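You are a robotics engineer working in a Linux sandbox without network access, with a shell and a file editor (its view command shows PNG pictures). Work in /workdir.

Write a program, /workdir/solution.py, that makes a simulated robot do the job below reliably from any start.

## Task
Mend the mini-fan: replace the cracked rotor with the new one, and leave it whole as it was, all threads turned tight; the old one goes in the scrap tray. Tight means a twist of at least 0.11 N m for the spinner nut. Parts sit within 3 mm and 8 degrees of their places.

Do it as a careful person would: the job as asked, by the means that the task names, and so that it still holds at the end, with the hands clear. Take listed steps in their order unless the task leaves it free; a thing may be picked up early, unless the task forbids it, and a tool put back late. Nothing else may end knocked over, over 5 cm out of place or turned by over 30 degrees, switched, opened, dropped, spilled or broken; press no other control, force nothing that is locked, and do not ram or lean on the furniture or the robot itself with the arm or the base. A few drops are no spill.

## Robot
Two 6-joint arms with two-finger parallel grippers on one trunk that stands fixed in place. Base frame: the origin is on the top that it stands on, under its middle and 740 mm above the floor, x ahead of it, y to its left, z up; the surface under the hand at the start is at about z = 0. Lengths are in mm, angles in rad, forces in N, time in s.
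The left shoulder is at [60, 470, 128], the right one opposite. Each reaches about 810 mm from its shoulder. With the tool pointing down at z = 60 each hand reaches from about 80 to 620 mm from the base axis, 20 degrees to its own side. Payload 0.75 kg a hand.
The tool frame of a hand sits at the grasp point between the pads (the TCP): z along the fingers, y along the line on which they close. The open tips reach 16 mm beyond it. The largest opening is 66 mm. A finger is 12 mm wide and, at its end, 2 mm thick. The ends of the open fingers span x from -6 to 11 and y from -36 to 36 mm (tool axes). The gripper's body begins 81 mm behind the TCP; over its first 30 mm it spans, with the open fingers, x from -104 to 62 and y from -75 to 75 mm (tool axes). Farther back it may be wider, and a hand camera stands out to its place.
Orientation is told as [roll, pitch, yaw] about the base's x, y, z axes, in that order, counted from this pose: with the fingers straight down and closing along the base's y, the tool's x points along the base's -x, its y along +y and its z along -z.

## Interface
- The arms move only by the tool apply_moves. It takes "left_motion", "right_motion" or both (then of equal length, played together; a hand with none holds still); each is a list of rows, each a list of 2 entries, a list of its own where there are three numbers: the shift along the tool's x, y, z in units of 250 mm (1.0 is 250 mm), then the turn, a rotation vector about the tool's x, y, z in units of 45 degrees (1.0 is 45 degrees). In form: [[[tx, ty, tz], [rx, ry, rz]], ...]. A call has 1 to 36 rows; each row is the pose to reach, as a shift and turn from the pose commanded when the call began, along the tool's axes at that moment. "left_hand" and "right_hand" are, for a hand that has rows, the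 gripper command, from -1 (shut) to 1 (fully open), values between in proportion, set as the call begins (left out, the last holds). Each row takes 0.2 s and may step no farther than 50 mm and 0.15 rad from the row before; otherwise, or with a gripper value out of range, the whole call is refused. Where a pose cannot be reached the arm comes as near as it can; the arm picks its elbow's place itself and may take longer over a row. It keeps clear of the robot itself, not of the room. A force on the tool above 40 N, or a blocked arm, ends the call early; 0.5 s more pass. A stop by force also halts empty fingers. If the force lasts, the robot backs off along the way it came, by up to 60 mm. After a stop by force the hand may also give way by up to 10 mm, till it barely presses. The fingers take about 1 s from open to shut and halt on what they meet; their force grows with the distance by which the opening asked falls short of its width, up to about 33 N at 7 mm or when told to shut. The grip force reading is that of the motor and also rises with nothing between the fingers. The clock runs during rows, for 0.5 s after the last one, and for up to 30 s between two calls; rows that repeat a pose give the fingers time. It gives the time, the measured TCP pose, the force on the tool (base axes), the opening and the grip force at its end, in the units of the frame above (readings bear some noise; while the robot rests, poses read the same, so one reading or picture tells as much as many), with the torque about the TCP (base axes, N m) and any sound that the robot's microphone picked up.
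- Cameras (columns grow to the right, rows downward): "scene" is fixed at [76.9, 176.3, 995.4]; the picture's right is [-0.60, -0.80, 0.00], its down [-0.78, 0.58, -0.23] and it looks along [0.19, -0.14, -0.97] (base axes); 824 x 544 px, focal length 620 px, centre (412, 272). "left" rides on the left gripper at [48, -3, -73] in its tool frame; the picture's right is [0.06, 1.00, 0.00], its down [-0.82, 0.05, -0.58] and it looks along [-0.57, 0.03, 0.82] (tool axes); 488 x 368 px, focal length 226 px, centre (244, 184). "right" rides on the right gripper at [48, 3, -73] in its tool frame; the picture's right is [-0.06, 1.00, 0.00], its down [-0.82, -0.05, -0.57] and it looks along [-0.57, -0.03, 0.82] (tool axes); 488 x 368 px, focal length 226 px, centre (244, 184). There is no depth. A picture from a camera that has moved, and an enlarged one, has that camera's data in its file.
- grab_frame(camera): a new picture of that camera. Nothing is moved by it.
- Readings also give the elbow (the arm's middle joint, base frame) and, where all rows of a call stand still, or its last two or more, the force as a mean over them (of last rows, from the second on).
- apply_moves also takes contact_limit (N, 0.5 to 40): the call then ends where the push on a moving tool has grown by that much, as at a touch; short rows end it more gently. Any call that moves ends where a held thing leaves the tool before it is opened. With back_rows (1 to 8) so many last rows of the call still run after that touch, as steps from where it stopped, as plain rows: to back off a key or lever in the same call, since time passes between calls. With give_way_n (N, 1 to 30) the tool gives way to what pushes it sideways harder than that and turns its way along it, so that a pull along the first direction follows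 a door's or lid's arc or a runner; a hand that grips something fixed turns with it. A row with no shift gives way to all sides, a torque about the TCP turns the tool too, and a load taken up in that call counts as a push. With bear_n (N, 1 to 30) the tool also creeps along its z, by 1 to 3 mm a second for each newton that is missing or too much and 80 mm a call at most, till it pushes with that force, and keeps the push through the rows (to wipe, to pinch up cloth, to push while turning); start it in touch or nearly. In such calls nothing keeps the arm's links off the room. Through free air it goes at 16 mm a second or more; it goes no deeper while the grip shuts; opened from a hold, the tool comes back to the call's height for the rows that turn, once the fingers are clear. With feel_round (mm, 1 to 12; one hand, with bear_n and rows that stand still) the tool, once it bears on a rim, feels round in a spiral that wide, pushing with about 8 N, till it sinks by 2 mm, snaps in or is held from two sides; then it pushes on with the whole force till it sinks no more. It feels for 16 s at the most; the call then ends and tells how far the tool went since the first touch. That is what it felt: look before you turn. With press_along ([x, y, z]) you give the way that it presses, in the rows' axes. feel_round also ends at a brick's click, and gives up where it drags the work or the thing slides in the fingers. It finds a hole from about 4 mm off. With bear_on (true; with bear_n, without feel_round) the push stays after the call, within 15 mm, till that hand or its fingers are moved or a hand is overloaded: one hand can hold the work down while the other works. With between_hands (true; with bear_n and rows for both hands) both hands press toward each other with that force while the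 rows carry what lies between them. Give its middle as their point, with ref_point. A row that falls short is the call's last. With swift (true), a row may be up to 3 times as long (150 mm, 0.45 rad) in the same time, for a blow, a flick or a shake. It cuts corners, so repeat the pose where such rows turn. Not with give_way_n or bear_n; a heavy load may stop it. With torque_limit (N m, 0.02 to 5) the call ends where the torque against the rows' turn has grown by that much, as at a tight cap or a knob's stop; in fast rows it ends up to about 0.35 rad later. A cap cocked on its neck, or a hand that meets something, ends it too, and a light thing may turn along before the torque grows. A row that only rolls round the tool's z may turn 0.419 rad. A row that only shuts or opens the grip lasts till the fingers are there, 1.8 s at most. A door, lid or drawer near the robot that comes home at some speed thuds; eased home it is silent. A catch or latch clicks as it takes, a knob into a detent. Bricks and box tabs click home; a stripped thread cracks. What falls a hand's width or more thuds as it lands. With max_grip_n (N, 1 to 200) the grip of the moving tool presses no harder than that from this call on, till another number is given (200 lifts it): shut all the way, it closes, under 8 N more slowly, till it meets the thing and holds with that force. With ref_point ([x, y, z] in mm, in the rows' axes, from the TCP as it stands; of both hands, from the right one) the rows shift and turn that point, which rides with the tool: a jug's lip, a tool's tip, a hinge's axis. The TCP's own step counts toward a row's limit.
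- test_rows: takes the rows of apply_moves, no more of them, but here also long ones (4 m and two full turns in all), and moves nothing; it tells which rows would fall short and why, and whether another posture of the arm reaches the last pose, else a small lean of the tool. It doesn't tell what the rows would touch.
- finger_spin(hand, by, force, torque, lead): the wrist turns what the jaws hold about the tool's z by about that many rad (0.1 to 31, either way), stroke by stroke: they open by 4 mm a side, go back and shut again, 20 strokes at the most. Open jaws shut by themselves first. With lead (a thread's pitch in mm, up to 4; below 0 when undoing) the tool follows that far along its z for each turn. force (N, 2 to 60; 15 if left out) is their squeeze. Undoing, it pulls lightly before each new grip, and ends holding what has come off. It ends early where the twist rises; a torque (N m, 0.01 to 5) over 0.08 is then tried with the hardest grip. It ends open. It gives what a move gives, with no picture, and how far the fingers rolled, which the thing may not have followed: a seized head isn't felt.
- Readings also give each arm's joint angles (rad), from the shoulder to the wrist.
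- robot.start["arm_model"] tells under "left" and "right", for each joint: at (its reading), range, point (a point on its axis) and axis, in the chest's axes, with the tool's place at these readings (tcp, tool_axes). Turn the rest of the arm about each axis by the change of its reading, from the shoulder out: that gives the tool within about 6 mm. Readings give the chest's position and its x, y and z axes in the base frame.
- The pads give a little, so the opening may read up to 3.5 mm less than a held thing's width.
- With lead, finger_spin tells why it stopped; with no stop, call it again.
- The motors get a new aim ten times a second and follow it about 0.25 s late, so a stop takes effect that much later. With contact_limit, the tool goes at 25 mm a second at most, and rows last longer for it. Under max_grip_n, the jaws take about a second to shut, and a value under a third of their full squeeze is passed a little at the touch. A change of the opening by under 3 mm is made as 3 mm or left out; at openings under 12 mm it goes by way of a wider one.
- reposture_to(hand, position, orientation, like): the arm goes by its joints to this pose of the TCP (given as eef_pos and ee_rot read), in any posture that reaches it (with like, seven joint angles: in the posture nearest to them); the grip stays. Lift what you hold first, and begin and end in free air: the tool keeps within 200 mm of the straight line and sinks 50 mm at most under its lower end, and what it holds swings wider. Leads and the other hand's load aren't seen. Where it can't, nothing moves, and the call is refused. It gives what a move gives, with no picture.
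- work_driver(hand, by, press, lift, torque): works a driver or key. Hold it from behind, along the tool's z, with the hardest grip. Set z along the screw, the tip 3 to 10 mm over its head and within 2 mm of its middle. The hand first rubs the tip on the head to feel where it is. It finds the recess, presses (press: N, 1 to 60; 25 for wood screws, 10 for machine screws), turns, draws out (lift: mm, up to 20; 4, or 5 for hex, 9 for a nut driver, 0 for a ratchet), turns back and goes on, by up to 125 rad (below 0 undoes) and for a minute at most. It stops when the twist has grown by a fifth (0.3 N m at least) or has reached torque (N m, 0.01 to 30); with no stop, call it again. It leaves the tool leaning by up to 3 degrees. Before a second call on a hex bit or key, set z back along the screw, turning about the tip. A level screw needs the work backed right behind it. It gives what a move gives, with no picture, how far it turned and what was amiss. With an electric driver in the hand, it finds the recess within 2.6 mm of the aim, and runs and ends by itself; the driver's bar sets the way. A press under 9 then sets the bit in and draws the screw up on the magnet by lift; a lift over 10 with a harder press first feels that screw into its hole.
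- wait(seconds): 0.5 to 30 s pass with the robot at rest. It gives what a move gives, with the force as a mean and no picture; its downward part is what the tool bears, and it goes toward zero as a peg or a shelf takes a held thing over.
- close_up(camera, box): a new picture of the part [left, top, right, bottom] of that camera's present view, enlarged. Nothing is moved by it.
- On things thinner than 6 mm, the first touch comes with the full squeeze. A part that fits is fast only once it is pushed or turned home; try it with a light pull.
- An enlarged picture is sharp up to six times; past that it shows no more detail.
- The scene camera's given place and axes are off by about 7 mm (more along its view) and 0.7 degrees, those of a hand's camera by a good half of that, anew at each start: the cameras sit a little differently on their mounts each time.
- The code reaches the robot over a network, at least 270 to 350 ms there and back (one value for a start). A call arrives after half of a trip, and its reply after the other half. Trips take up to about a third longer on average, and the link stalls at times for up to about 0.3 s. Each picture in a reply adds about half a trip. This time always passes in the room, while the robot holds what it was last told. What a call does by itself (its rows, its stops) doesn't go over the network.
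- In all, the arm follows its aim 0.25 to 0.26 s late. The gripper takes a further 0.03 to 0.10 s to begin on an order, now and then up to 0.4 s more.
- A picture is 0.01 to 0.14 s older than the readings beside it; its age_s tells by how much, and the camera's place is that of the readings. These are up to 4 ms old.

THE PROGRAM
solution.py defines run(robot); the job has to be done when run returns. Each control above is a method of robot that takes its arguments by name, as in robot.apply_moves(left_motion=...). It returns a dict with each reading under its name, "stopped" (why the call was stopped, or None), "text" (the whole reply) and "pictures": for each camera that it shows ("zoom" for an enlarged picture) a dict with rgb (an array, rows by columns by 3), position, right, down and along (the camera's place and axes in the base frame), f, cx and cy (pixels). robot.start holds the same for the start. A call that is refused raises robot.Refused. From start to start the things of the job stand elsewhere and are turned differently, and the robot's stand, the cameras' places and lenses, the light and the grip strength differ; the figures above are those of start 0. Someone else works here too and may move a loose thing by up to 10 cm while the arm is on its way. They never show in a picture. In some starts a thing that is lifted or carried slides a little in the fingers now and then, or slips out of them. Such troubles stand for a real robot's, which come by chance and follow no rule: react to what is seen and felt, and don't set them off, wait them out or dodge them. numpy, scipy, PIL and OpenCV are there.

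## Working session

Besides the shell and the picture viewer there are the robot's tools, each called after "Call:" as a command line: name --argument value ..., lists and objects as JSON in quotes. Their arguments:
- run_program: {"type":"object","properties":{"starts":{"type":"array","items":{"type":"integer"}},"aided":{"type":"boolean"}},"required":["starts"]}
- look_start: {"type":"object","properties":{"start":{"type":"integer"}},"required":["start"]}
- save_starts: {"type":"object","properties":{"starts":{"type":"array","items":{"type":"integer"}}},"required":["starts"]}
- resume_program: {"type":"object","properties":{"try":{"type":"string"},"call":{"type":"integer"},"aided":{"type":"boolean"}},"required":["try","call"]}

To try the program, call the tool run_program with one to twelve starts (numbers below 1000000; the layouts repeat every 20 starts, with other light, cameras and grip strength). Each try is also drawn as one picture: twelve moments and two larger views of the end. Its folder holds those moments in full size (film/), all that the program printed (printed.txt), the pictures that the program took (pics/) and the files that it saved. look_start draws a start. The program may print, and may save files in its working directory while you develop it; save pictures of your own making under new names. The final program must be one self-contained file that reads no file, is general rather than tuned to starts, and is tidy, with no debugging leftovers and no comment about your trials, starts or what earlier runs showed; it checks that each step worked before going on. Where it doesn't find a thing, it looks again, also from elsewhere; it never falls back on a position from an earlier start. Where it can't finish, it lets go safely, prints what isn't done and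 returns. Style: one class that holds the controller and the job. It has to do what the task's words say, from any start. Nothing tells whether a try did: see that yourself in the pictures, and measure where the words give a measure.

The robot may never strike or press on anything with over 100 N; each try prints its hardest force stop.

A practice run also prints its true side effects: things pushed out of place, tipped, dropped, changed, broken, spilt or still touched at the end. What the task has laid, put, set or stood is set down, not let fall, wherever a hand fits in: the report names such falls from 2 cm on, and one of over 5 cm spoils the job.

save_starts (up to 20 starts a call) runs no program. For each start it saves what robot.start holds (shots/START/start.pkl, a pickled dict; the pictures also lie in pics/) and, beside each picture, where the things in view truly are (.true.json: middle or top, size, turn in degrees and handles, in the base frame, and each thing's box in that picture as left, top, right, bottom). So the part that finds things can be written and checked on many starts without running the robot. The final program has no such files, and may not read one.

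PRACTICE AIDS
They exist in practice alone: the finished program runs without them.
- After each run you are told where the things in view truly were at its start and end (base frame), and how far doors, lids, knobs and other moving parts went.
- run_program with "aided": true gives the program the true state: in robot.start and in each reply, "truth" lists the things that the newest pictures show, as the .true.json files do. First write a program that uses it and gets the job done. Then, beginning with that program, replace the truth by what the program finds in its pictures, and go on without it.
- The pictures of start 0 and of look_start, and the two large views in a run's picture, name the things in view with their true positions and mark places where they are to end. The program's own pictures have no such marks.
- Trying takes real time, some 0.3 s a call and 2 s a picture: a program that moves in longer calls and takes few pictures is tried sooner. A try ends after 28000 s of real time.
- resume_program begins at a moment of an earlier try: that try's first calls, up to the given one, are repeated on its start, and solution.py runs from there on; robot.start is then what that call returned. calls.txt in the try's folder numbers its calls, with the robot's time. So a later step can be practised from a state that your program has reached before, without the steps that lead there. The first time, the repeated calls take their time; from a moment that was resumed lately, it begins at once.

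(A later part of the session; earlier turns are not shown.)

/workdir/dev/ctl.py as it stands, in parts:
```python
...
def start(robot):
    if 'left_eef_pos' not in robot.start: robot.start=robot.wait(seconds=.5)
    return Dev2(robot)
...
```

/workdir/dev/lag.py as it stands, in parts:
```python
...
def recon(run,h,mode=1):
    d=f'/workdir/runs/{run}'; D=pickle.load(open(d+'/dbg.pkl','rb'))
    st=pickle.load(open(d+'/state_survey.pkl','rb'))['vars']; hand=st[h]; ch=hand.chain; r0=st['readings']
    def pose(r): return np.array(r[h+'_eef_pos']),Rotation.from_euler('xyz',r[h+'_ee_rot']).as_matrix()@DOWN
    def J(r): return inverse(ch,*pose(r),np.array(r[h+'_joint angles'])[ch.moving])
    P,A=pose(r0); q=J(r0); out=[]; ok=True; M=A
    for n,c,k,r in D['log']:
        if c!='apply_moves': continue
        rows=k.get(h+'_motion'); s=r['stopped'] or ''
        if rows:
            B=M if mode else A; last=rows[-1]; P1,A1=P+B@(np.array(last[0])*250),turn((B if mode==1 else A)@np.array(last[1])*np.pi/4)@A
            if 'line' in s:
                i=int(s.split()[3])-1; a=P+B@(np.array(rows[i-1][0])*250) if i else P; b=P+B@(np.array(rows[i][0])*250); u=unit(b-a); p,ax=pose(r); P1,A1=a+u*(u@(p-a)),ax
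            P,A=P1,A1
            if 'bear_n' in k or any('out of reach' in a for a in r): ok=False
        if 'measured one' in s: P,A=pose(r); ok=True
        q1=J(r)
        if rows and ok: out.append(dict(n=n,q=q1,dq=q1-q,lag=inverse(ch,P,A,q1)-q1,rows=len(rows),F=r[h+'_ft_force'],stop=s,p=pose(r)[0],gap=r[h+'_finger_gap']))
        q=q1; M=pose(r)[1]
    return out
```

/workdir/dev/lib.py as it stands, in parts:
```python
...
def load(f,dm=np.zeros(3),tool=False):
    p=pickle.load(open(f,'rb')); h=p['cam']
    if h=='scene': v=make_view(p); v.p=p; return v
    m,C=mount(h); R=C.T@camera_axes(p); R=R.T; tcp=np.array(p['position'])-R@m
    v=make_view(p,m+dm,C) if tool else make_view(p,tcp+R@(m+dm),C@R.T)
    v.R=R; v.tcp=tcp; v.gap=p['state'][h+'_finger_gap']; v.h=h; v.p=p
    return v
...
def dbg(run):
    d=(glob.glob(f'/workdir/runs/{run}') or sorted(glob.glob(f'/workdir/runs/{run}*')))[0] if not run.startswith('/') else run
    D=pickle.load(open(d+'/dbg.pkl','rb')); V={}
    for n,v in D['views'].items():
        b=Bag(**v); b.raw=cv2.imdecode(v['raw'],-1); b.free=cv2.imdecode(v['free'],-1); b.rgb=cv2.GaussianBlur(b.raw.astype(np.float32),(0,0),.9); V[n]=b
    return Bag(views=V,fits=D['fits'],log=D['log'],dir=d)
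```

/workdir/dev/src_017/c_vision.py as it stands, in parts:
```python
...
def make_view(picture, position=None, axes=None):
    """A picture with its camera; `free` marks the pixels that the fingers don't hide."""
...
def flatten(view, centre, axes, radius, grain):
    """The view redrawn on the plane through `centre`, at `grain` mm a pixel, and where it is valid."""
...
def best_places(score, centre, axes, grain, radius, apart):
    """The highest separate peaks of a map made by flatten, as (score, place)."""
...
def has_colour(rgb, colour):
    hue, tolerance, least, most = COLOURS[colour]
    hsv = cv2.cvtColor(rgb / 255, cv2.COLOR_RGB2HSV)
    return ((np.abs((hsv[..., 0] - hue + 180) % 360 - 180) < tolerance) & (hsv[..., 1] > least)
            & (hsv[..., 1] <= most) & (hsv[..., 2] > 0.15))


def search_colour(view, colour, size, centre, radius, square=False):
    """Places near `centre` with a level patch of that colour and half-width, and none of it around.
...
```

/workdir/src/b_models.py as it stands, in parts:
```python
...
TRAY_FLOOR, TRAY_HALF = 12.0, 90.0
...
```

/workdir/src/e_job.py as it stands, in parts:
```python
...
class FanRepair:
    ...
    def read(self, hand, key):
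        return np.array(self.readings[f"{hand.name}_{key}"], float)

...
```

```bash
cd /workdir && sed -i "s/F=r\[h+'_ft_force'\],/F=r[h+'_ft_force'],t=r['t'],tau=forward(ch,q1)[2].T@np.r_[np.array(r[h+'_ft_force'])*1e-3,r[h+'_moment']],cart=np.r_[P-pose(r)[0],turn_vector(A@pose(r)[1].T)*1e3],/" dev/lag.py; cat > dev/t2.py <<'E'
exec(open('/workdir/dev/lag.py').read())
np.set_printoptions(precision=0,suppress=True)
for run,h in (('030_start1','left'),):
    for o in recon(run,h,0):
        if (o['n']<50 or 104<o['n']<128): print(o['n'],o['rows'],'dq',o['dq'][:5]*1e3,'lag',o['lag'][:5]*1e3,'tau',o['tau'][:5]*100,'cart',o['cart'],o['stop'][:10])
E
python3 dev/t2.py
```

```text
1 13 dq [ 166. -789. 1100.   -2. -344.] lag [-5. -4.  4.  2. -2.] tau [  -5.  -14. -138.   -8.  -61.] cart [ 0.  1. -0. -3.  1.  2.] 
8 17 dq [ -242.  1195. -1285.     5.   137.] lag [-2.  7. -5. -1. -1.] tau [-17.  97. 214.  -1. 154.] cart [ 2. -0. -2.  1. -0.  2.] 
9 3 dq [ -2.  -7.  -6. -11.  -5.] lag [ -1. -36.   2.   0. -11.] tau [ 22.  73. -31.  13. -67.] cart [  0.  -0.  18. -38. -26.   2.] 
11 3 dq [-12.  11.  -1.  36.  -8.] lag [-2.  4.  1.  0. -8.] tau [  3. 104. 220.  -5. 169.] cart [ 2. -1. -2. -3. -2.  0.] 
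20 3 dq [  2.   0. -39.  -6.  46.] lag [ 3.  5. -5. -4.  3.] tau [-26. 100. 203.  -8. 148.] cart [-0. -1. -1.  5. -2.  2.] 
22 3 dq [  1.   3.  20.   2. -25.] lag [  3.   3.  21.   3. -15.] tau [  34. -122.  -94.   14.  -20.] cart [-2. -1. -8.  5.  7. -6.] 
23 3 dq [  0.   0.  29.   4. -16.] lag [  2. -35.   7.  -1.  -7.] tau [ -19.    6. -150.   -7. -155.] cart [ -1.   0.  16. -28. -21.  -1.] 
24 3 dq [ 0. -4. -7. -1. 12.] lag [  2. -31.  -5.  -8.  -4.] tau [  7. 163. 121.   2.  19.] cart [  1.  -0.  18. -28. -29.   5.] 
26 5 dq [ -0.  -8.  70.  -8. -81.] lag [  3. -25.  -7.  -1.   3.] tau [   0.  -93. -241.    2. -176.] cart [ -1.  -1.  15. -23. -18.   4.] 
27 1 dq [-0.  0. -2. -1.  6.] lag [  3. -25.  -5.  -1.  -3.] tau [-15.  77.  87.  -1.  32.] cart [ -0.  -2.  15. -27. -20.  -3.] 
28 5 dq [  1.  -1. -23.  -1.  26.] lag [  2. -24. -12.   0.   3.] tau [-34. 119. 120. -15.  44.] cart [ -0.  -1.  16. -27. -19.  -3.] 
31 4 dq [   0.   14. -120.    3.  110.] lag [ 1.  6. -5. -3. -1.] tau [ 38. 127. 233.  11. 166.] cart [ 1. -1. -2.  2. -2.  3.] 
32 16 dq [  357. -1033.  1336.   -11.  -339.] lag [ -3. -12.   5.   5.   8.] tau [ -11.   12. -129.   -9. -104.] cart [-1.  3.  1. -0.  5.  2.] 
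33 7 dq [  -3.  143.  229.    5. -348.] lag [-10.  18.   4.  12.  -1.] tau [ 24. -19. -23.  18.   9.] cart [-0.  2. -5. 17. 16.  1.] 
35 4 dq [ -4.  21.  17.  14. -36.] lag [-8. 15.  7.  8. -6.] tau [  5. -28. -40.   6.   3.] cart [-0.  2. -5. 13. 11. -0.] 
36 17 dq [ -6.  52.  38.   5. -94.] lag [  1. -11.  11.  -0.   0.] tau [ -3. -22. -79.   0. -44.] cart [-1.  3.  0.  0.  0.  0.] stopped in
37 2 dq [-0. -0. -0. -1. 13.] lag [  2. -11.   8.   1. -13.] tau [ 6. 37. 71. 10. 10.] cart [ -0.  -0.   1. -15.  -4.   0.] 
38 4 dq [ -0. -68. -61.  -4. 133.] lag [  2. -30.   4.  -2. -10.] tau [ 8. 72. 88. 11. -7.] cart [  0.  -2.   6. -34. -11.   4.] 
39 5 dq [   1.  -99. -143.   -3.  244.] lag [  1. -31.   5.  -2. -11.] tau [27. 54. 73. 21. -9.] cart [  0.  -0.   6. -35. -11.   2.] 
40 16 dq [ -341.   990. -1286.    -6.   308.] lag [ -9. -17.  21.   4. -19.] tau [-39.  93. 210. -17. 148.] cart [  3.   3.   3. -15.  -5.   3.] 
43 2 dq [-3.  3. -4.  2.  2.] lag [ -6. -20.  25.   3. -21.] tau [ 18.  43. 124.   4.  99.] cart [  2.   2.   3. -15.  -7.   1.] 
46 5 dq [ -1.  -7.  75.  -1. -81.] lag [ -6. -62.  40.   2. -29.] tau [  26.  -48. -217.   11. -170.] cart [  1.   4.  20. -43. -28.   6.] 
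47 3 dq [ -0. -18.  23.   0.  -9.] lag [ -1. -59.  31.   2. -24.] tau [ -41.   -7. -178.  -15. -156.] cart [ -1.   2.  21. -43. -28.   2.] 
48 1 dq [ 0.  0.  2.  2. -2.] lag [ -5. -41.  26.   6. -18.] tau [  -8.  -23. -158.   -9. -126.] cart [  0.   2.  14. -31. -15.   1.] 
49 3 dq [-1. -2.  3.  4. -1.] lag [ -4. -40.  23.   2. -17.] tau [   9.   10. -118.    3. -107.] cart [  1.   2.  14. -29. -18.  -1.] 
105 4 dq [  1. -52. -41.  -4.  99.] lag [ -1. -31.   1.  -1. -11.] tau [-11.  94.  79.  -1.  -1.] cart [  2.  -3.  11. -36. -22.  -6.] 
106 6 dq [   1. -105. -142.   -2.  245.] lag [ -1. -33.   5.  -4. -10.] tau [30. 87. 91. 13.  6.] cart [  1.   1.  11. -31. -22.  -1.] 
107 10 dq [ -94.  546. -824.  -10.  278.] lag [ -0.  -7.  11.  -3. -14.] tau [ 22.  70. 204.  11. 147.] cart [  1.   0.   0.  -7.  -8. -12.] 
110 7 dq [ -1.  15.  55.   6. -76.] lag [ -2.  -9.  32.   1. -30.] tau [ 63. -65. -29.  26.  16.] cart [ 0.  2. -5. -6. -3. -6.] 
111 3 dq [ -1.  -1.  15.  -5. -12.] lag [ -2. -48.  33.  -4. -26.] tau [  32.  -77. -205.   11. -138.] cart [  1.   2.  15. -31. -27.  -0.] 
112 3 dq [-0. -2.  3. -4.  5.] lag [ -1. -48.  31.  -1. -19.] tau [  13.   -2. -123.    2. -120.] cart [ -1.   3.  16. -30. -21. -14.] 
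113 3 dq [-2. -2.  5. 12.  0.] lag [  1. -47.  26.  -4. -19.] tau [  19.  -18. -196.    6. -167.] cart [ -1.   1.  17. -31. -26.  -9.] 
114 1 dq [-1. -1.  2.  3. -1.] lag [  2. -46.  24.  -7. -18.] tau [  35.    1. -159.   12. -143.] cart [ -0.   1.  16. -29. -28.  -9.] 
115 2 dq [ 0. -0.  1.  0. -0.] lag [  2. -45.  23.  -7. -18.] tau [ 48. -44. -41.  18.  -8.] cart [ -0.   1.  17. -29. -28.  -9.] 
116 8 dq [   1.   -9. -121.   -5.  137.] lag [  2. -49.  12.  -2. -13.] tau [  6. 164. 108.  -1.   7.] cart [ -1.   1.  21. -39. -29.  -5.] 
119 3 dq [  6.  -4.  41. -14. -56.] lag [  3. -48.  26.  -0. -23.] tau [  64.  -17. -198.   20. -172.] cart [ -2.   0.  17. -37. -26.  -8.] 
122 7 dq [ -8.   6.  75.  19. -86.] lag [ -0.  -4.  24.  -3. -22.] tau [ 22. -58. -24.   4.   7.] cart [-0.  1. -5. -0. -3. -5.] 
123 3 dq [  0.   1.   8. -11.  -6.] lag [ -1.  -1.  19.  -5. -17.] tau [  2. -91. -78.   6. -14.] cart [ 0.  2. -5.  4. -3. -3.] 
124 1 dq [-1.  3.  0.  1. -0.] lag [  0.  -3.  19.  -5. -17.] tau [  58. -137.  -17.   26.   57.] cart [ 0.  1. -4.  2. -5. -7.] 
125 8 dq [  2.   1. -93.  -6. 105.] lag [ -1. -51.  16.   0. -15.] tau [  7. 146. 106.   2.  13.] cart [ -0.   1.  22. -42. -29.  -3.] 
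126 3 dq [-1. -0. -4.  1.  6.] lag [  0. -51.  10.  -1. -10.] tau [ 36. 138.  92.  11.   5.] cart [ -0.   1.  24. -42. -30.  -3.] 
127 11 dq [   1. -723. 1016.    4. -325.] lag [  1. -29.  26.   0. -26.] tau [ -21.   -5. -115.  -10.  -62.] cart [ -2.   2.   2. -24. -17. -11.] 
```

```bash
cd /workdir && cat > dev/ed.py <<'E'
class Ed:
    def __init__(s,f): s.p='/workdir/src/'+f; s.s=open(s.p).read()
    def rep(s,a,b):
        assert s.s.count(a)==1,(a,s.s.count(a)); s.s=s.s.replace(a,b); s.save()
    def between(s,a,b,new):
        assert s.s.count(a)==1,(a,s.s.count(a)); i=s.s.index(a); j=s.s.index(b,i+1) if b else len(s.s); s.s=s.s[:i]+new+s.s[j:]; s.save()
    def save(s): open(s.p,'w').write(s.s)
E
python3 - <<'E'
exec(open('/workdir/dev/ed.py').read())
e=Ed('c_vision.py')
e.between('def search_colour',None,'''def search_colour(view, colour, size, centre, radius):
    """Places near `centre` with a level patch of that colour and radius, and none of it around."""
    grain = 1 + size / 40
    rgb, valid = flatten(view, centre, np.eye(3), radius + 1.4 * size, grain)
    patch = has_colour(rgb, colour)
    field = np.where((valid == 0) | ((rgb.max(2) < 50) & ~patch), 0.25, patch).astype(np.float32)
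    n = int(1.4 * size / grain)
    distance = np.hypot(*np.mgrid[-n:n + 1, -n:n + 1]) * grain / size
    inside, around = distance <= 1, (distance > 1.05) & (distance < 1.4)
    score = cv2.filter2D(field, -1, inside / inside.sum() - around / around.sum())
    return best_places(score, centre, np.eye(3), grain, radius, size)


def search_tray(view, centre, radius):
    """Places for a square that takes in most of the red and least of the table; the nearer wins a tie.

    The grey arms and the cracked rotor hide the tray, so they count neither for a place nor against it.
    """
    grain = 2.0
    rgb, valid = flatten(view, centre, np.eye(3), radius + TRAY_HALF, grain)
    shown = (valid > 0) & (np.ptp(rgb, axis=2) > 0.17 * rgb.max(2) + 5) & ~has_colour(rgb, "tan")
    field = np.where(has_colour(rgb, "red") & (valid > 0), 1.0, -1.0 * shown)
    score = cv2.blur(field, (int(2 * TRAY_HALF / grain) + 1,) * 2)
    n = len(score) // 2
    score -= 2e-5 * grain * np.hypot(*np.mgrid[-n:n + 1, -n:n + 1])
    return best_places(score, centre, np.eye(3), grain, radius, 2 * TRAY_HALF)
''')
E
cat > dev/t1.py <<'E'
exec(open('/workdir/dev/lib.py').read())
ims=[]
for r,ns,c in (('030_start1',(325,326,330,335),(335,-221,28)),('030_start18',(309,310,318),(354,-125,28)),('027',(395,396),(355,-177,28))):
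    D=dbg(r)
    for n in ns:
        if n not in D.views: continue
        v=D.views[n]; print(r,n,[[(round(s,2),p[:2]) for s,p in search_tray(v,np.array(c,float)+d,140)][:1] for d in ([0,0,0],[-50,0,0],[50,30,0])])
for k in range(20):
    s=pickle.load(open(f'/workdir/shots/{k}/start.pkl','rb')); T=json.load(open(glob.glob(f'/workdir/shots/{k}/**/*scene.true.json',recursive=True)[0])); T=T['things'] if isinstance(T,dict) else T
    t=[x for x in T if x['name']=='scrap tray' and 'centre' in x][0]['centre']; nr=[x for x in T if x['name']=='new rotor' and 'centre' in x][0]['centre']
    v=make_view(s['pictures']['scene'])
    print(k,[(round(s,2),(p-t)[:2]) for s,p in search_tray(v,np.array([330,0,28.]),580)][:2],[(round(s,2),(p-nr)[:2]) for s,p in search_colour(v,'blue',67,np.array([330,0,22.]),580)][:2])
E
python3 dev/t1.py
```

```text
030_start1 325 [[(0.11, array([ 353., -209.]))], [(0.11, array([ 353., -209.]))], [(0.11, array([ 353., -209.]))]]
030_start1 326 [[(0.07, array([ 357., -221.]))], [(0.07, array([ 357., -221.]))], [(0.07, array([ 357., -221.]))]]
030_start1 330 [[(0.11, array([ 357., -209.]))], [(0.1, array([ 357., -209.]))], [(0.11, array([ 357., -209.]))]]
030_start1 335 [[(0.09, array([ 357., -211.]))], [(0.09, array([ 357., -211.]))], [(0.09, array([ 357., -211.]))]]
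030_start18 309 [[(0.08, array([ 364., -131.]))], [(0.08, array([ 364., -131.]))], [(0.08, array([ 364., -131.]))]]
030_start18 310 [[(0.51, array([ 356., -119.]))], [(0.51, array([ 356., -119.]))], [(0.51, array([ 356., -119.]))]]
030_start18 318 [[(0.36, array([ 366., -131.]))], [(0.36, array([ 366., -131.]))], [(0.36, array([ 366., -131.]))]]
027 395 [[(0.04, array([ 267., -183.]))], [(0.05, array([ 267., -183.]))], [(0.04, array([ 271., -183.]))]]
027 396 [[(0.5, array([ 355., -171.]))], [(0.49, array([ 355., -171.]))], [(0.49, array([ 355., -171.]))]]
0 [(0.68, array([-9.,  1.]))] [(0.55, array([-12.77,   0.2 ])), (0.13, array([ -36.85, -722.05]))]
1 [(0.35, array([-1.,  3.]))] [(0.3, array([-6.52,  5.3 ])), (0.13, array([-54.68,  61.47]))]
2 [(0.8, array([-17.,  -1.]))] [(0.55, array([-21.8, -12.6])), (0.11, array([ 435.62, -231.95]))]
3 [(0.52, array([-17.,  -5.]))] [(0.22, array([-7.48, -9.18])), (0.14, array([-63.65, -46.63]))]
4 [(0.4, array([-1.,  1.]))] [(0.42, array([-8.48,  0.32])), (0.14, array([-67.32, -31.78]))]
5 [(0.83, array([3., 1.]))] [(0.64, array([5.18, 2.17])), (0.14, array([ 478.65, -171.7 ]))]
6 [(0.88, array([-5., -9.])), (0.03, array([ 131., -127.]))] [(0.43, array([-2.32, -5.  ])), (0.12, array([  91.3 , -566.75]))]
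7 [] [(0.62, array([ -6.05, -23.4 ])), (0.1, array([ 215.98, -304.27]))]
8 [(0.67, array([-11.,   1.]))] [(0.32, array([-9.27, -0.18])), (0.14, array([-57.43, -48.33]))]
9 [(0.98, array([-15.,   5.]))] [(0.3, array([-28.07,   5.12])), (0.16, array([ 199.3 , -446.95]))]
10 [(0.71, array([-7., 11.])), (0.01, array([-61., 183.]))] [(0.61, array([-7.43, 12.52])), (0.17, array([ 270.77, -370.  ]))]
11 [(0.82, array([-9., -7.]))] [(0.61, array([-11.7 , -12.12])), (0.15, array([ 237.08, -351.85]))]
12 [(0.54, array([-3.,  7.]))] [(0.51, array([-5.2 ,  5.15])), (0.14, array([  64.35, -476.35]))]
13 [(0.9, array([-13.,   3.]))] [(0.39, array([-13.95,  -1.5 ])), (0.14, array([-40.7, -65.7]))]
14 [(0.55, array([-11.,   7.]))] [(0.39, array([-32.  ,  -7.85])), (0.16, array([  88.38, -470.62]))]
15 [(0.39, array([21., -1.]))] [(0.62, array([12.35, -3.63])), (0.13, array([175.52, 170.25]))]
16 [(0.29, array([ 17., -11.]))] [(0.21, array([15.15,  5.07])), (0.2, array([79.35, 26.47]))]
17 [(0.51, array([-15.,  -1.]))] [(0.27, array([-11.65, -13.73])), (0.19, array([-78.52, -19.08]))]
18 [(0.29, array([-3., 19.]))] [(0.25, array([ 3.58, 23.77])), (0.12, array([65.1 , 50.52]))]
19 [(0.51, array([  1., -11.]))] [(0.56, array([  8.73, -17.23])), (0.13, array([-234.7 ,  178.05]))]
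```

```bash
cd /workdir && wc -l src/*.py && cat src/a_head.py src/b_models.py
```

```text
   44 src/a_head.py
   84 src/b_models.py
  205 src/c_vision.py
   54 src/d_arm.py
  831 src/e_job.py
 1218 total
"""Mends the mini-fan: guard, nut, collar and cracked rotor off; new rotor, collar, nut and guard on.

One hand steadies the fan by a pivot knob while the other works on the shaft. Every part is found
with the hand's own camera by fitting its circular edges, so the tool is aimed by what is seen and
not by the motors' readings alone. Lengths are in mm, angles in rad, forces in N.
"""
from types import SimpleNamespace as Bag

import cv2
import numpy as np
from scipy.spatial.transform import Rotation

UP = np.array([0.0, 0.0, 1.0])
DOWN = np.diag([-1.0, 1.0, -1.0])  # tool axes with the fingers straight down
SIDE = {"left": 1, "right": -1}


# ---------------------------------------------------------------- geometry

def unit(v):
    return v / np.maximum(np.linalg.norm(v, axis=-1, keepdims=True), 1e-12)


def length(v):
    return float(np.linalg.norm(v))


def turn(vector):
    return Rotation.from_rotvec(vector).as_matrix()


def turn_vector(matrix):
    return Rotation.from_matrix(matrix).as_rotvec()


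def swing(a, b):
    """The shortest rotation that takes direction a to direction b."""
    axis = np.cross(a, b)
    return turn(unit(axis) * np.arctan2(length(axis), a @ b))


def at_height(point, z):
    return np.array([point[0], point[1], z], float)


# ---------------------------------------------------------------- the parts' outlines

TINTED, ANY, WIRE = range(3)  # an edge with a known change of colour, any edge, a thin bright line
NEAR, FAR = 1, -1  # a ring may show only on the side that faces the camera, or only on the other
LIGHTER, DARKER = (0.33, 0.33, 0.33), (-0.33, -0.33, -0.33)
ORANGE, GOLD, BLUE = (0.7, -0.35, -0.35), (0.25, 0.45, -0.7), (-0.6, 0.0, 0.6)


def curve(points, normals, tangents, edge, side=0):
    """`edge` is ANY, WIRE, or the colour that the inside has more of than the outside."""
    n, tinted = len(points), isinstance(edge, tuple)
    return {"point": points, "normal": normals, "tangent": tangents, "side": np.full(n, side),
            "kind": np.full(n, TINTED if tinted else edge), "tint": np.tile(edge if tinted else LIGHTER, (n, 1))}


def ring(radius, z, edge, side=0):
    angles = np.linspace(0, 2 * np.pi, int(np.clip(5 * radius, 30, 150)), endpoint=False)
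    normals = np.c_[np.cos(angles), np.sin(angles), 0 * angles]
    return curve(radius * normals + z * UP, normals, np.cross(UP, normals), edge, side)


def line(a, b, outward, edge):
    points = np.linspace(a, b, 20)
    return curve(points, np.tile(outward, (20, 1)), np.tile(unit(points[1] - points[0]), (20, 1)), edge)


def outline(*curves):
    return {key: np.concatenate([c[key] for c in curves]) for key in curves[0]}


def finger_outline(gap):
    """The end, upper and lower edge of each finger as the hand's camera sees them, in tool axes."""
    edges = [((5.5, -0.1, 16), (-1, -0.1, 16), (0, -1, 0)),
             ((8.84, 3.36, 12.9), (12.47, 11.1, -5.1), (1, 0, 0)),
             ((-3.36, 0.37, 10.9), (-12.97, 3.07, -15.1), (0, -1, 0))]
    out = np.array([0, gap / 2, 0])
    return outline(*[line((a + out) * m, (b + out) * m, np.multiply(n, m), DARKER)
                     for m in ((1, 1, 1), (1, -1, 1)) for a, b, n in edges])


def finger_blocks(gap):
    """Convex blocks that cover the fingers and their carriers, in tool axes."""
    finger = [(8.5, -0.2, 16), (8.5, 2.2, 16), (-1.8, -0.2, 16), (19.5, 25, -37), (-29.5, 7.5, -60), (-10, 40, -60)]
    carrier = [(20, 22, -36), (20, 70, -36), (-25, 10, -55), (-25, 70, -55), (20, 70, -55)]
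    return [(np.array(block) + [0, gap / 2, 0]) * (1, side, 1) for block in (finger, carrier) for side in (1, -1)]


def spokes(radius, z):
    """Radial wires, as seen by a coarse search."""
    wires = ring(radius, z, WIRE)
    return dict(wires, normal=wires["tangent"], tangent=wires["normal"])


# Each outline has its origin in the middle of the thing's top and its z axis upward (the pivot's, outward).
RIM = outline(ring(77, 0, LIGHTER), ring(72.1, 0, DARKER))
PIVOT = outline(ring(9.1, 0, ANY), ring(11, -1.9, ANY))
GUARD = outline(ring(18, 0, ANY), ring(20, -2, ANY, FAR), ring(40.1, -14.5, WIRE), ring(58.2, -21.6, WIRE),
                ring(77, -32.7, BLUE))
GUARD_COARSE = outline(ring(20, -2, ANY), spokes(27, -12), spokes(33, -13), ring(40.1, -14.5, WIRE), spokes(49, -18),
                       ring(58.2, -21.6, WIRE), ring(67, -30, ANY), ring(77, -32.7, ANY))
NUT = outline(ring(14.5, 0, ORANGE, FAR), ring(14.5, 0, ANY, NEAR), ring(15, -13.5, ORANGE, NEAR))
COLLAR = outline(ring(13, 0, GOLD), ring(13, -8, GOLD, NEAR), ring(3.33, 0, ANY))
HUB = outline(ring(17.5, 0, ANY), ring(19, -1.55, ANY), ring(3.3, 0, ANY))

# Colours as (hue in degrees, its tolerance, least saturation, most saturation).
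COLOURS = {"orange": (22, 10, 0.72, 1), "gold": (46, 10, 0.6, 1), "tan": (46, 11, 0.22, 0.52),
           "blue": (217, 20, 0.38, 1), "red": (358, 13, 0.55, 1)}

RIM_RADIUS, RIM_HEIGHT = 77.0, 93.4  # the rim's outer edge, and its top over the table
SHAFT_TIP = 12.6  # over the rim
THREAD, PITCH = 5.8, 1.0  # how far over its seat the nut comes free, and its travel in a turn
TIGHT = 0.27  # N m at the wrist: the 0.11 that is asked for, the wrist's own friction and a margin
PIVOT_OUT, PIVOT_DROP = 91.5, 24.4  # the pivot knob's face from the fan's axis, and under the rim
BOARD_TOP, BOARD_HALF = 8.0, np.array([145.0, 360.0])
TRAY_FLOOR, TRAY_HALF = 12.0, 90.0
TRIES = 4


def make_part(name, model, colour, radius, height, width, bite, seat):
    """`width` is gripped, `bite` deep from the top; `seat` is the top's height over the rim when fitted."""
    return Bag(name=name, model=model, colour=colour, radius=radius, height=height, width=width, bite=bite, seat=seat,
               coarse=GUARD_COARSE if model is GUARD else model, pos=None, axis=UP, over=0.0, place="loose")
```

```bash
cd /workdir && cat src/c_vision.py
```

```text
# ---------------------------------------------------------------- vision

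def make_view(picture, position=None, axes=None):
    """A picture with its camera; `free` marks the pixels that the fingers don't hide."""
    if axes is None:
        position = np.array(picture["position"], float)
        axes = camera_axes(picture)
    rgb = cv2.GaussianBlur(np.asarray(picture["rgb"], np.float32), (0, 0), 0.9)
    return Bag(rgb=rgb, position=position, axes=axes, f=picture["f"], free=np.ones(rgb.shape[:2], np.uint8),
               centre=np.array([picture["cx"], picture["cy"]]) - 0.5)


def camera_axes(picture):
    return Rotation.from_matrix([picture["right"], picture["down"], picture["along"]]).as_matrix()


def project(view, points):
    q = (points - view.position) @ view.axes.T
    return view.centre + view.f * q[..., :2] / np.maximum(q[..., 2:], 1.0)


def sample(image, pixels):
    pixels = pixels.astype(np.float32)
    return cv2.remap(image, pixels[..., 0], pixels[..., 1], cv2.INTER_LINEAR, borderValue=0)


def hide(view, points):
    hull = cv2.convexHull(np.round(project(view, points)).astype(np.int32))
    cv2.fillConvexPoly(view.free, hull, 0)
    cv2.polylines(view.free, [hull], True, 0, 3)


def find_edges(view, model, pos, axes, reach):
    """Looks across each visible point of the model for the edges nearby.

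    Gives their offsets in pixels, their weights, and how the offset changes with the pose.
    """
    points = pos + model["point"] @ axes.T
    normals = model["normal"] @ axes.T
    facing = np.sum(normals * unit(view.position - points), 1) * model["side"]
    pixels = project(view, points)
    keep = ((model["side"] == 0) | (facing > 0.05)) & (sample(view.free, pixels[None])[0] > 0)
    if keep.sum() < 6:
        return None
    points, normals, pixels = points[keep], normals[keep], pixels[keep]
    along = unit(project(view, points + 0.1 * model["tangent"][keep] @ axes.T) - pixels)
    across = np.c_[along[:, 1], -along[:, 0]]
    across *= np.sign(np.sum(across * (project(view, points + 0.1 * normals) - pixels), 1))[:, None]
    scale = np.median(view.f / np.maximum((points - view.position) @ view.axes[2], 1.0))
    wire = max(1, round(0.9 * scale + 0.5))
    half = int(np.clip(reach * scale, 3, 80)) + 2
    grid = pixels[:, None] + np.arange(-half, half + 1.0)[:, None] * across[:, None]
    profile = sum(sample(view.rgb, grid + k * along[:, None]) for k in (-1.5, 0, 1.5)) / 3
    profile /= profile.mean((1, 2), keepdims=True) + 15
    step = (np.roll(profile, 1, 1) - np.roll(profile, -1, 1)) / 2
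    grey = profile.mean(2)
    ridge = 0.2 * (2 * grey - np.roll(grey, wire, 1) - np.roll(grey, -wire, 1))
    ridge[:, :wire] = ridge[:, -wire:] = 0
    kind = model["kind"][keep, None]
    response = np.where(kind == TINTED, np.einsum("nmc,nc->nm", step, model["tint"][keep]),
                        np.where(kind == WIRE, ridge, np.sqrt((step ** 2).mean(2))))
    free = sample(view.free, grid) > 0
    free &= np.roll(free, 2, 1) & np.roll(free, -2, 1)
    free[:, 0] = free[:, -1] = False
    response = np.where(free, np.maximum(response, 0), 0)

    a, b, c = response[:, :-2], response[:, 1:-1], response[:, 2:]
    strength = np.where((b > a) & (b >= c) & (b > 0.012) & (a > 0) & (c > 0), b, 0)
    offset = np.arange(1 - half, half) + 0.5 * (a - c) / np.minimum(a - 2 * b + c, -1e-9)
    best = np.argsort(-strength, 1)[:, :4]
    strength, offset = np.take_along_axis(strength, best, 1), np.take_along_axis(offset, best, 1)
    weight = strength / (strength + 0.03) * np.sqrt(strength / (strength[:, :1] + 1e-9))
    moves = [np.broadcast_to(e, points.shape) for e in np.eye(3)] + [np.cross(e, points - pos) for e in np.eye(3)]
    slope = np.stack([np.sum(across * (project(view, points + 1e-3 * m) - pixels), 1) for m in moves], 1) / 1e-3
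    return Bag(offset=np.where(strength > 0, offset, 1e3), weight=weight, slope=slope,
               pixels=pixels, across=across, index=np.flatnonzero(keep))


def fit(views, model, pos, axes, spread, lean):
    """Fits the model's place and the lean of its z axis to the edges in the views.

    `spread` and `lean` say how far off the given pose may be. The score is the share of the
    visible outline that lies on an edge.
    """
    rng = np.random.default_rng(0)
    first_pos, first_axis = np.array(pos, float), axes[:, 2]
    pos = first_pos.copy()
    reach = 2 * spread + lean * np.abs(model["point"]).max()
    for round_ in range(7):
        edges = [e for e in (find_edges(v, model, pos, axes, reach) for v in views) if e]
        if sum((e.weight[:, 0] > 0).sum() for e in edges) < 12:
            return Bag(pos=first_pos, axis=first_axis, score=0.0, count=0)
        basis = np.zeros((6, 5))
        basis[:3, :3], basis[3:, 3:] = np.eye(3) * spread, axes[:, :2] * lean
        offset, weight = np.vstack([e.offset for e in edges]), np.vstack([e.weight for e in edges])
        slope = np.vstack([e.slope for e in edges]) @ basis
        gone = np.r_[(pos - first_pos) / spread, np.cross(first_axis, axes[:, 2]) @ axes[:, :2] / lean]
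        x, tolerance = np.zeros(5), 3.0 if round_ < 2 else 1.8
        if round_ < 2:
            picks = rng.choice(weight.size, (1200, 5), p=weight.ravel() / weight.sum(dtype=float))
            rows = slope[picks // 4].transpose(0, 2, 1)
            trials = np.linalg.solve(rows @ rows.transpose(0, 2, 1) + np.eye(5),
                                     rows @ offset.ravel()[picks][..., None] - gone[:, None])[..., 0]
            trials[0] = 0
            some = slice(None, None, 1 + len(slope) // 300)
            miss = ((trials @ slope[some].T)[..., None] - offset[some]).astype(np.float32)
            votes = (weight[some] * np.maximum(0, 1 - (miss / tolerance) ** 2)).max(2).sum(1)
            x = trials[np.argmax(votes * (1 - 0.01 * ((trials + gone) ** 2).sum(1)))]
        for _ in range(6):
            miss = offset - (slope @ x)[:, None]
            trust = weight * np.maximum(0, 1 - (miss / tolerance) ** 2) ** 2
            chosen = np.arange(len(trust)), np.argmax(trust, 1)
            trust, miss = trust[chosen], miss[chosen]
            x = np.linalg.solve(slope.T @ (slope * trust[:, None]) + 2 * np.eye(5),
                                slope.T @ (trust * offset[chosen]) - 2 * gone)
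        pos, axes = pos + (basis @ x)[:3], turn((basis @ x)[3:]) @ axes
        reach = max(0.35 * reach, 0.8)
    good = (trust > 0) & (np.abs(miss) < 1.1)
    return Bag(pos=pos, axis=axes[:, 2], score=good.mean(), count=good.sum())


def flatten(view, centre, axes, radius, grain):
    """The view redrawn on the plane through `centre`, at `grain` mm a pixel, and where it is valid."""
    n = int(np.ceil(radius / grain))
    steps = np.arange(-n, n + 1) * grain
    points = centre + steps[None, :, None] * axes[:, 0] + steps[:, None, None] * axes[:, 1]
    pixels = project(view, points)
    coarse = grain * view.f / length(centre - view.position)
    rgb = cv2.GaussianBlur(view.rgb, (0, 0), 0.4 * coarse) if coarse > 1.5 else view.rgb
    valid = (sample(view.free, pixels) > 0) & ((points - view.position) @ view.axes[2] > 10)
    return sample(rgb, pixels), cv2.erode(valid.astype(np.uint8), np.ones((3, 3), np.uint8)).astype(np.float32)


def best_places(score, centre, axes, grain, radius, apart):
    """The highest separate peaks of a map made by flatten, as (score, place)."""
    n = len(score) // 2
    rows, columns = np.mgrid[-n:n + 1, -n:n + 1] * grain
    score = np.where(np.hypot(rows, columns) <= radius, score, -1.0)
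    places = []
    for _ in range(4):
        k = np.unravel_index(np.argmax(score), score.shape)
        if score[k] <= 0:
            break
        places.append((float(score[k]), centre + columns[k] * axes[:, 0] + rows[k] * axes[:, 1]))
        score[np.hypot(rows - rows[k], columns - columns[k]) < apart] = -1.0
    return places


def search_outline(view, model, centre, axes, radius):
    """Places near `centre` where the picture's edges run as the model's do."""
    size = np.abs(model["point"][:, :2]).max()
    grain = 0.35 + size / 90
    n = int(np.ceil(size / grain)) + 1
    shown = (model["side"] * (model["normal"] @ axes.T @ (view.position - centre)) >= 0)
    heights = np.round(model["point"][:, 2] / (3 * grain)).astype(int)
    total = 0
    for height in np.unique(heights[shown]):
        chosen = shown & (heights == height)
        points, normals = model["point"][chosen], model["normal"][chosen]
        rgb, valid = flatten(view, centre + points[:, 2].mean() * axes[:, 2], axes, radius + size, grain)
        rgb = np.log(rgb + 20)
        doubled = (cv2.Sobel(rgb, -1, 1, 0) + 1j * cv2.Sobel(rgb, -1, 0, 1)) ** 2
        parts = [cv2.GaussianBlur(p.sum(2) * valid, (0, 0), 1.2) for p in (doubled.real, doubled.imag, abs(doubled))]
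        kernel = np.zeros((2 * n + 1, 2 * n + 1), np.complex64)
        cells = np.round(points[:, :2] / grain).astype(int) + n
        np.add.at(kernel, (cells[:, 1], cells[:, 0]), (normals[:, 0] + 1j * normals[:, 1]) ** 2)
        for field, weights in ((parts[0], kernel.real), (parts[1], kernel.imag)):
            total = total + cv2.filter2D(field / (parts[2] + 0.1), -1, weights.copy(), borderType=cv2.BORDER_CONSTANT)
    return best_places(total / shown.sum(), centre, axes, grain, radius, 0.3 * size)


def has_colour(rgb, colour):
    hue, tolerance, least, most = COLOURS[colour]
    hsv = cv2.cvtColor(rgb / 255, cv2.COLOR_RGB2HSV)
    return ((np.abs((hsv[..., 0] - hue + 180) % 360 - 180) < tolerance) & (hsv[..., 1] > least)
            & (hsv[..., 1] <= most) & (hsv[..., 2] > 0.15))


def search_colour(view, colour, size, centre, radius):
    """Places near `centre` with a level patch of that colour and radius, and none of it around."""
    grain = 1 + size / 40
    rgb, valid = flatten(view, centre, np.eye(3), radius + 1.4 * size, grain)
    patch = has_colour(rgb, colour)
    field = np.where((valid == 0) | ((rgb.max(2) < 50) & ~patch), 0.25, patch).astype(np.float32)
    n = int(1.4 * size / grain)
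    distance = np.hypot(*np.mgrid[-n:n + 1, -n:n + 1]) * grain / size
    inside, around = distance <= 1, (distance > 1.05) & (distance < 1.4)
    score = cv2.filter2D(field, -1, inside / inside.sum() - around / around.sum())
    return best_places(score, centre, np.eye(3), grain, radius, size)


def search_tray(view, centre, radius):
    """Places for a square that takes in most of the red and least of the table; the nearer wins a tie.

    The grey arms and the cracked rotor hide the tray, so they count neither for a place nor against it.
    """
    grain = 2.0
    rgb, valid = flatten(view, centre, np.eye(3), radius + TRAY_HALF, grain)
    shown = (valid > 0) & (np.ptp(rgb, axis=2) > 0.17 * rgb.max(2) + 5) & ~has_colour(rgb, "tan")
    field = np.where(has_colour(rgb, "red") & (valid > 0), 1.0, -1.0 * shown)
    score = cv2.blur(field, (int(2 * TRAY_HALF / grain) + 1,) * 2)
    n = len(score) // 2
    score -= 2e-5 * grain * np.hypot(*np.mgrid[-n:n + 1, -n:n + 1])
    return best_places(score, centre, np.eye(3), grain, radius, 2 * TRAY_HALF)
```

```bash
cd /workdir && cat src/d_arm.py
```

```text
# ---------------------------------------------------------------- the arms

# Friction keeps a joint short of its command by about this much when it turns up or down.
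LAG_UP = np.array([0.003, 0.011, 0.003, 0.005, 0.006, 0.006])
LAG_DOWN = np.array([-0.002, -0.025, -0.007, -0.003, -0.004, -0.004])
TIPS = 16.0  # the fingertips beyond the TCP
FULL_GAP = 66.0


def arm_chain(model, chest):
    moving = np.ptp(model["range"], axis=1) > 0
    return Bag(moving=moving, at=np.array(model["at"])[moving], points=np.array(model["point"])[moving] + chest,
               axes=unit(np.array(model["axis"]))[moving], limits=np.array(model["range"])[moving],
               tcp=np.array(model["tcp"]) + chest, tool=turn(turn_vector(np.transpose(model["tool_axes"]))))


def forward(chain, joints):
    """The tool's place and axes, and their Jacobian."""
    rotation, shift, lines = np.eye(3), np.zeros(3), []
    for point, axis, step in zip(chain.points, chain.axes, turn(chain.axes * (joints - chain.at)[:, None])):
        lines.append((rotation @ point + shift, rotation @ axis))
        shift, rotation = shift + rotation @ (point - step @ point), rotation @ step
    pos = rotation @ chain.tcp + shift
    points, axes = np.transpose(lines, (1, 0, 2))
    return pos, rotation @ chain.tool, np.c_[np.cross(axes, pos - points), axes].T


def inverse(chain, pos, axes, joints):
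    weights = np.repeat([1.0, 200.0], 3)
    for _ in range(40):
        now, now_axes, jacobian = forward(chain, joints)
        error = weights * np.r_[pos - now, turn_vector(axes @ now_axes.T)]
        if np.abs(error).max() < 1e-3:
            break
        jacobian = weights[:, None] * jacobian
        step = np.linalg.solve(jacobian.T @ jacobian + 4 * np.eye(6), jacobian.T @ error)
        joints = np.clip(joints + step * min(1, 0.3 / np.abs(step).max()), *chain.limits.T)
    return joints


def row(shift=(0, 0, 0), rotation=(0, 0, 0)):
    return [[float(v) / 250 for v in shift], [float(v) / (np.pi / 4) for v in rotation]]


def upright(yaw=0.0):
    return turn(yaw * UP) @ DOWN


def distance_to_path(point, a, b):
    point, a, b = point[:2], a[:2], b[:2]
    share = np.clip((point - a) @ (b - a) / max((b - a) @ (b - a), 1e-9), 0, 1)
    return length(a + share * (b - a) - point)
```

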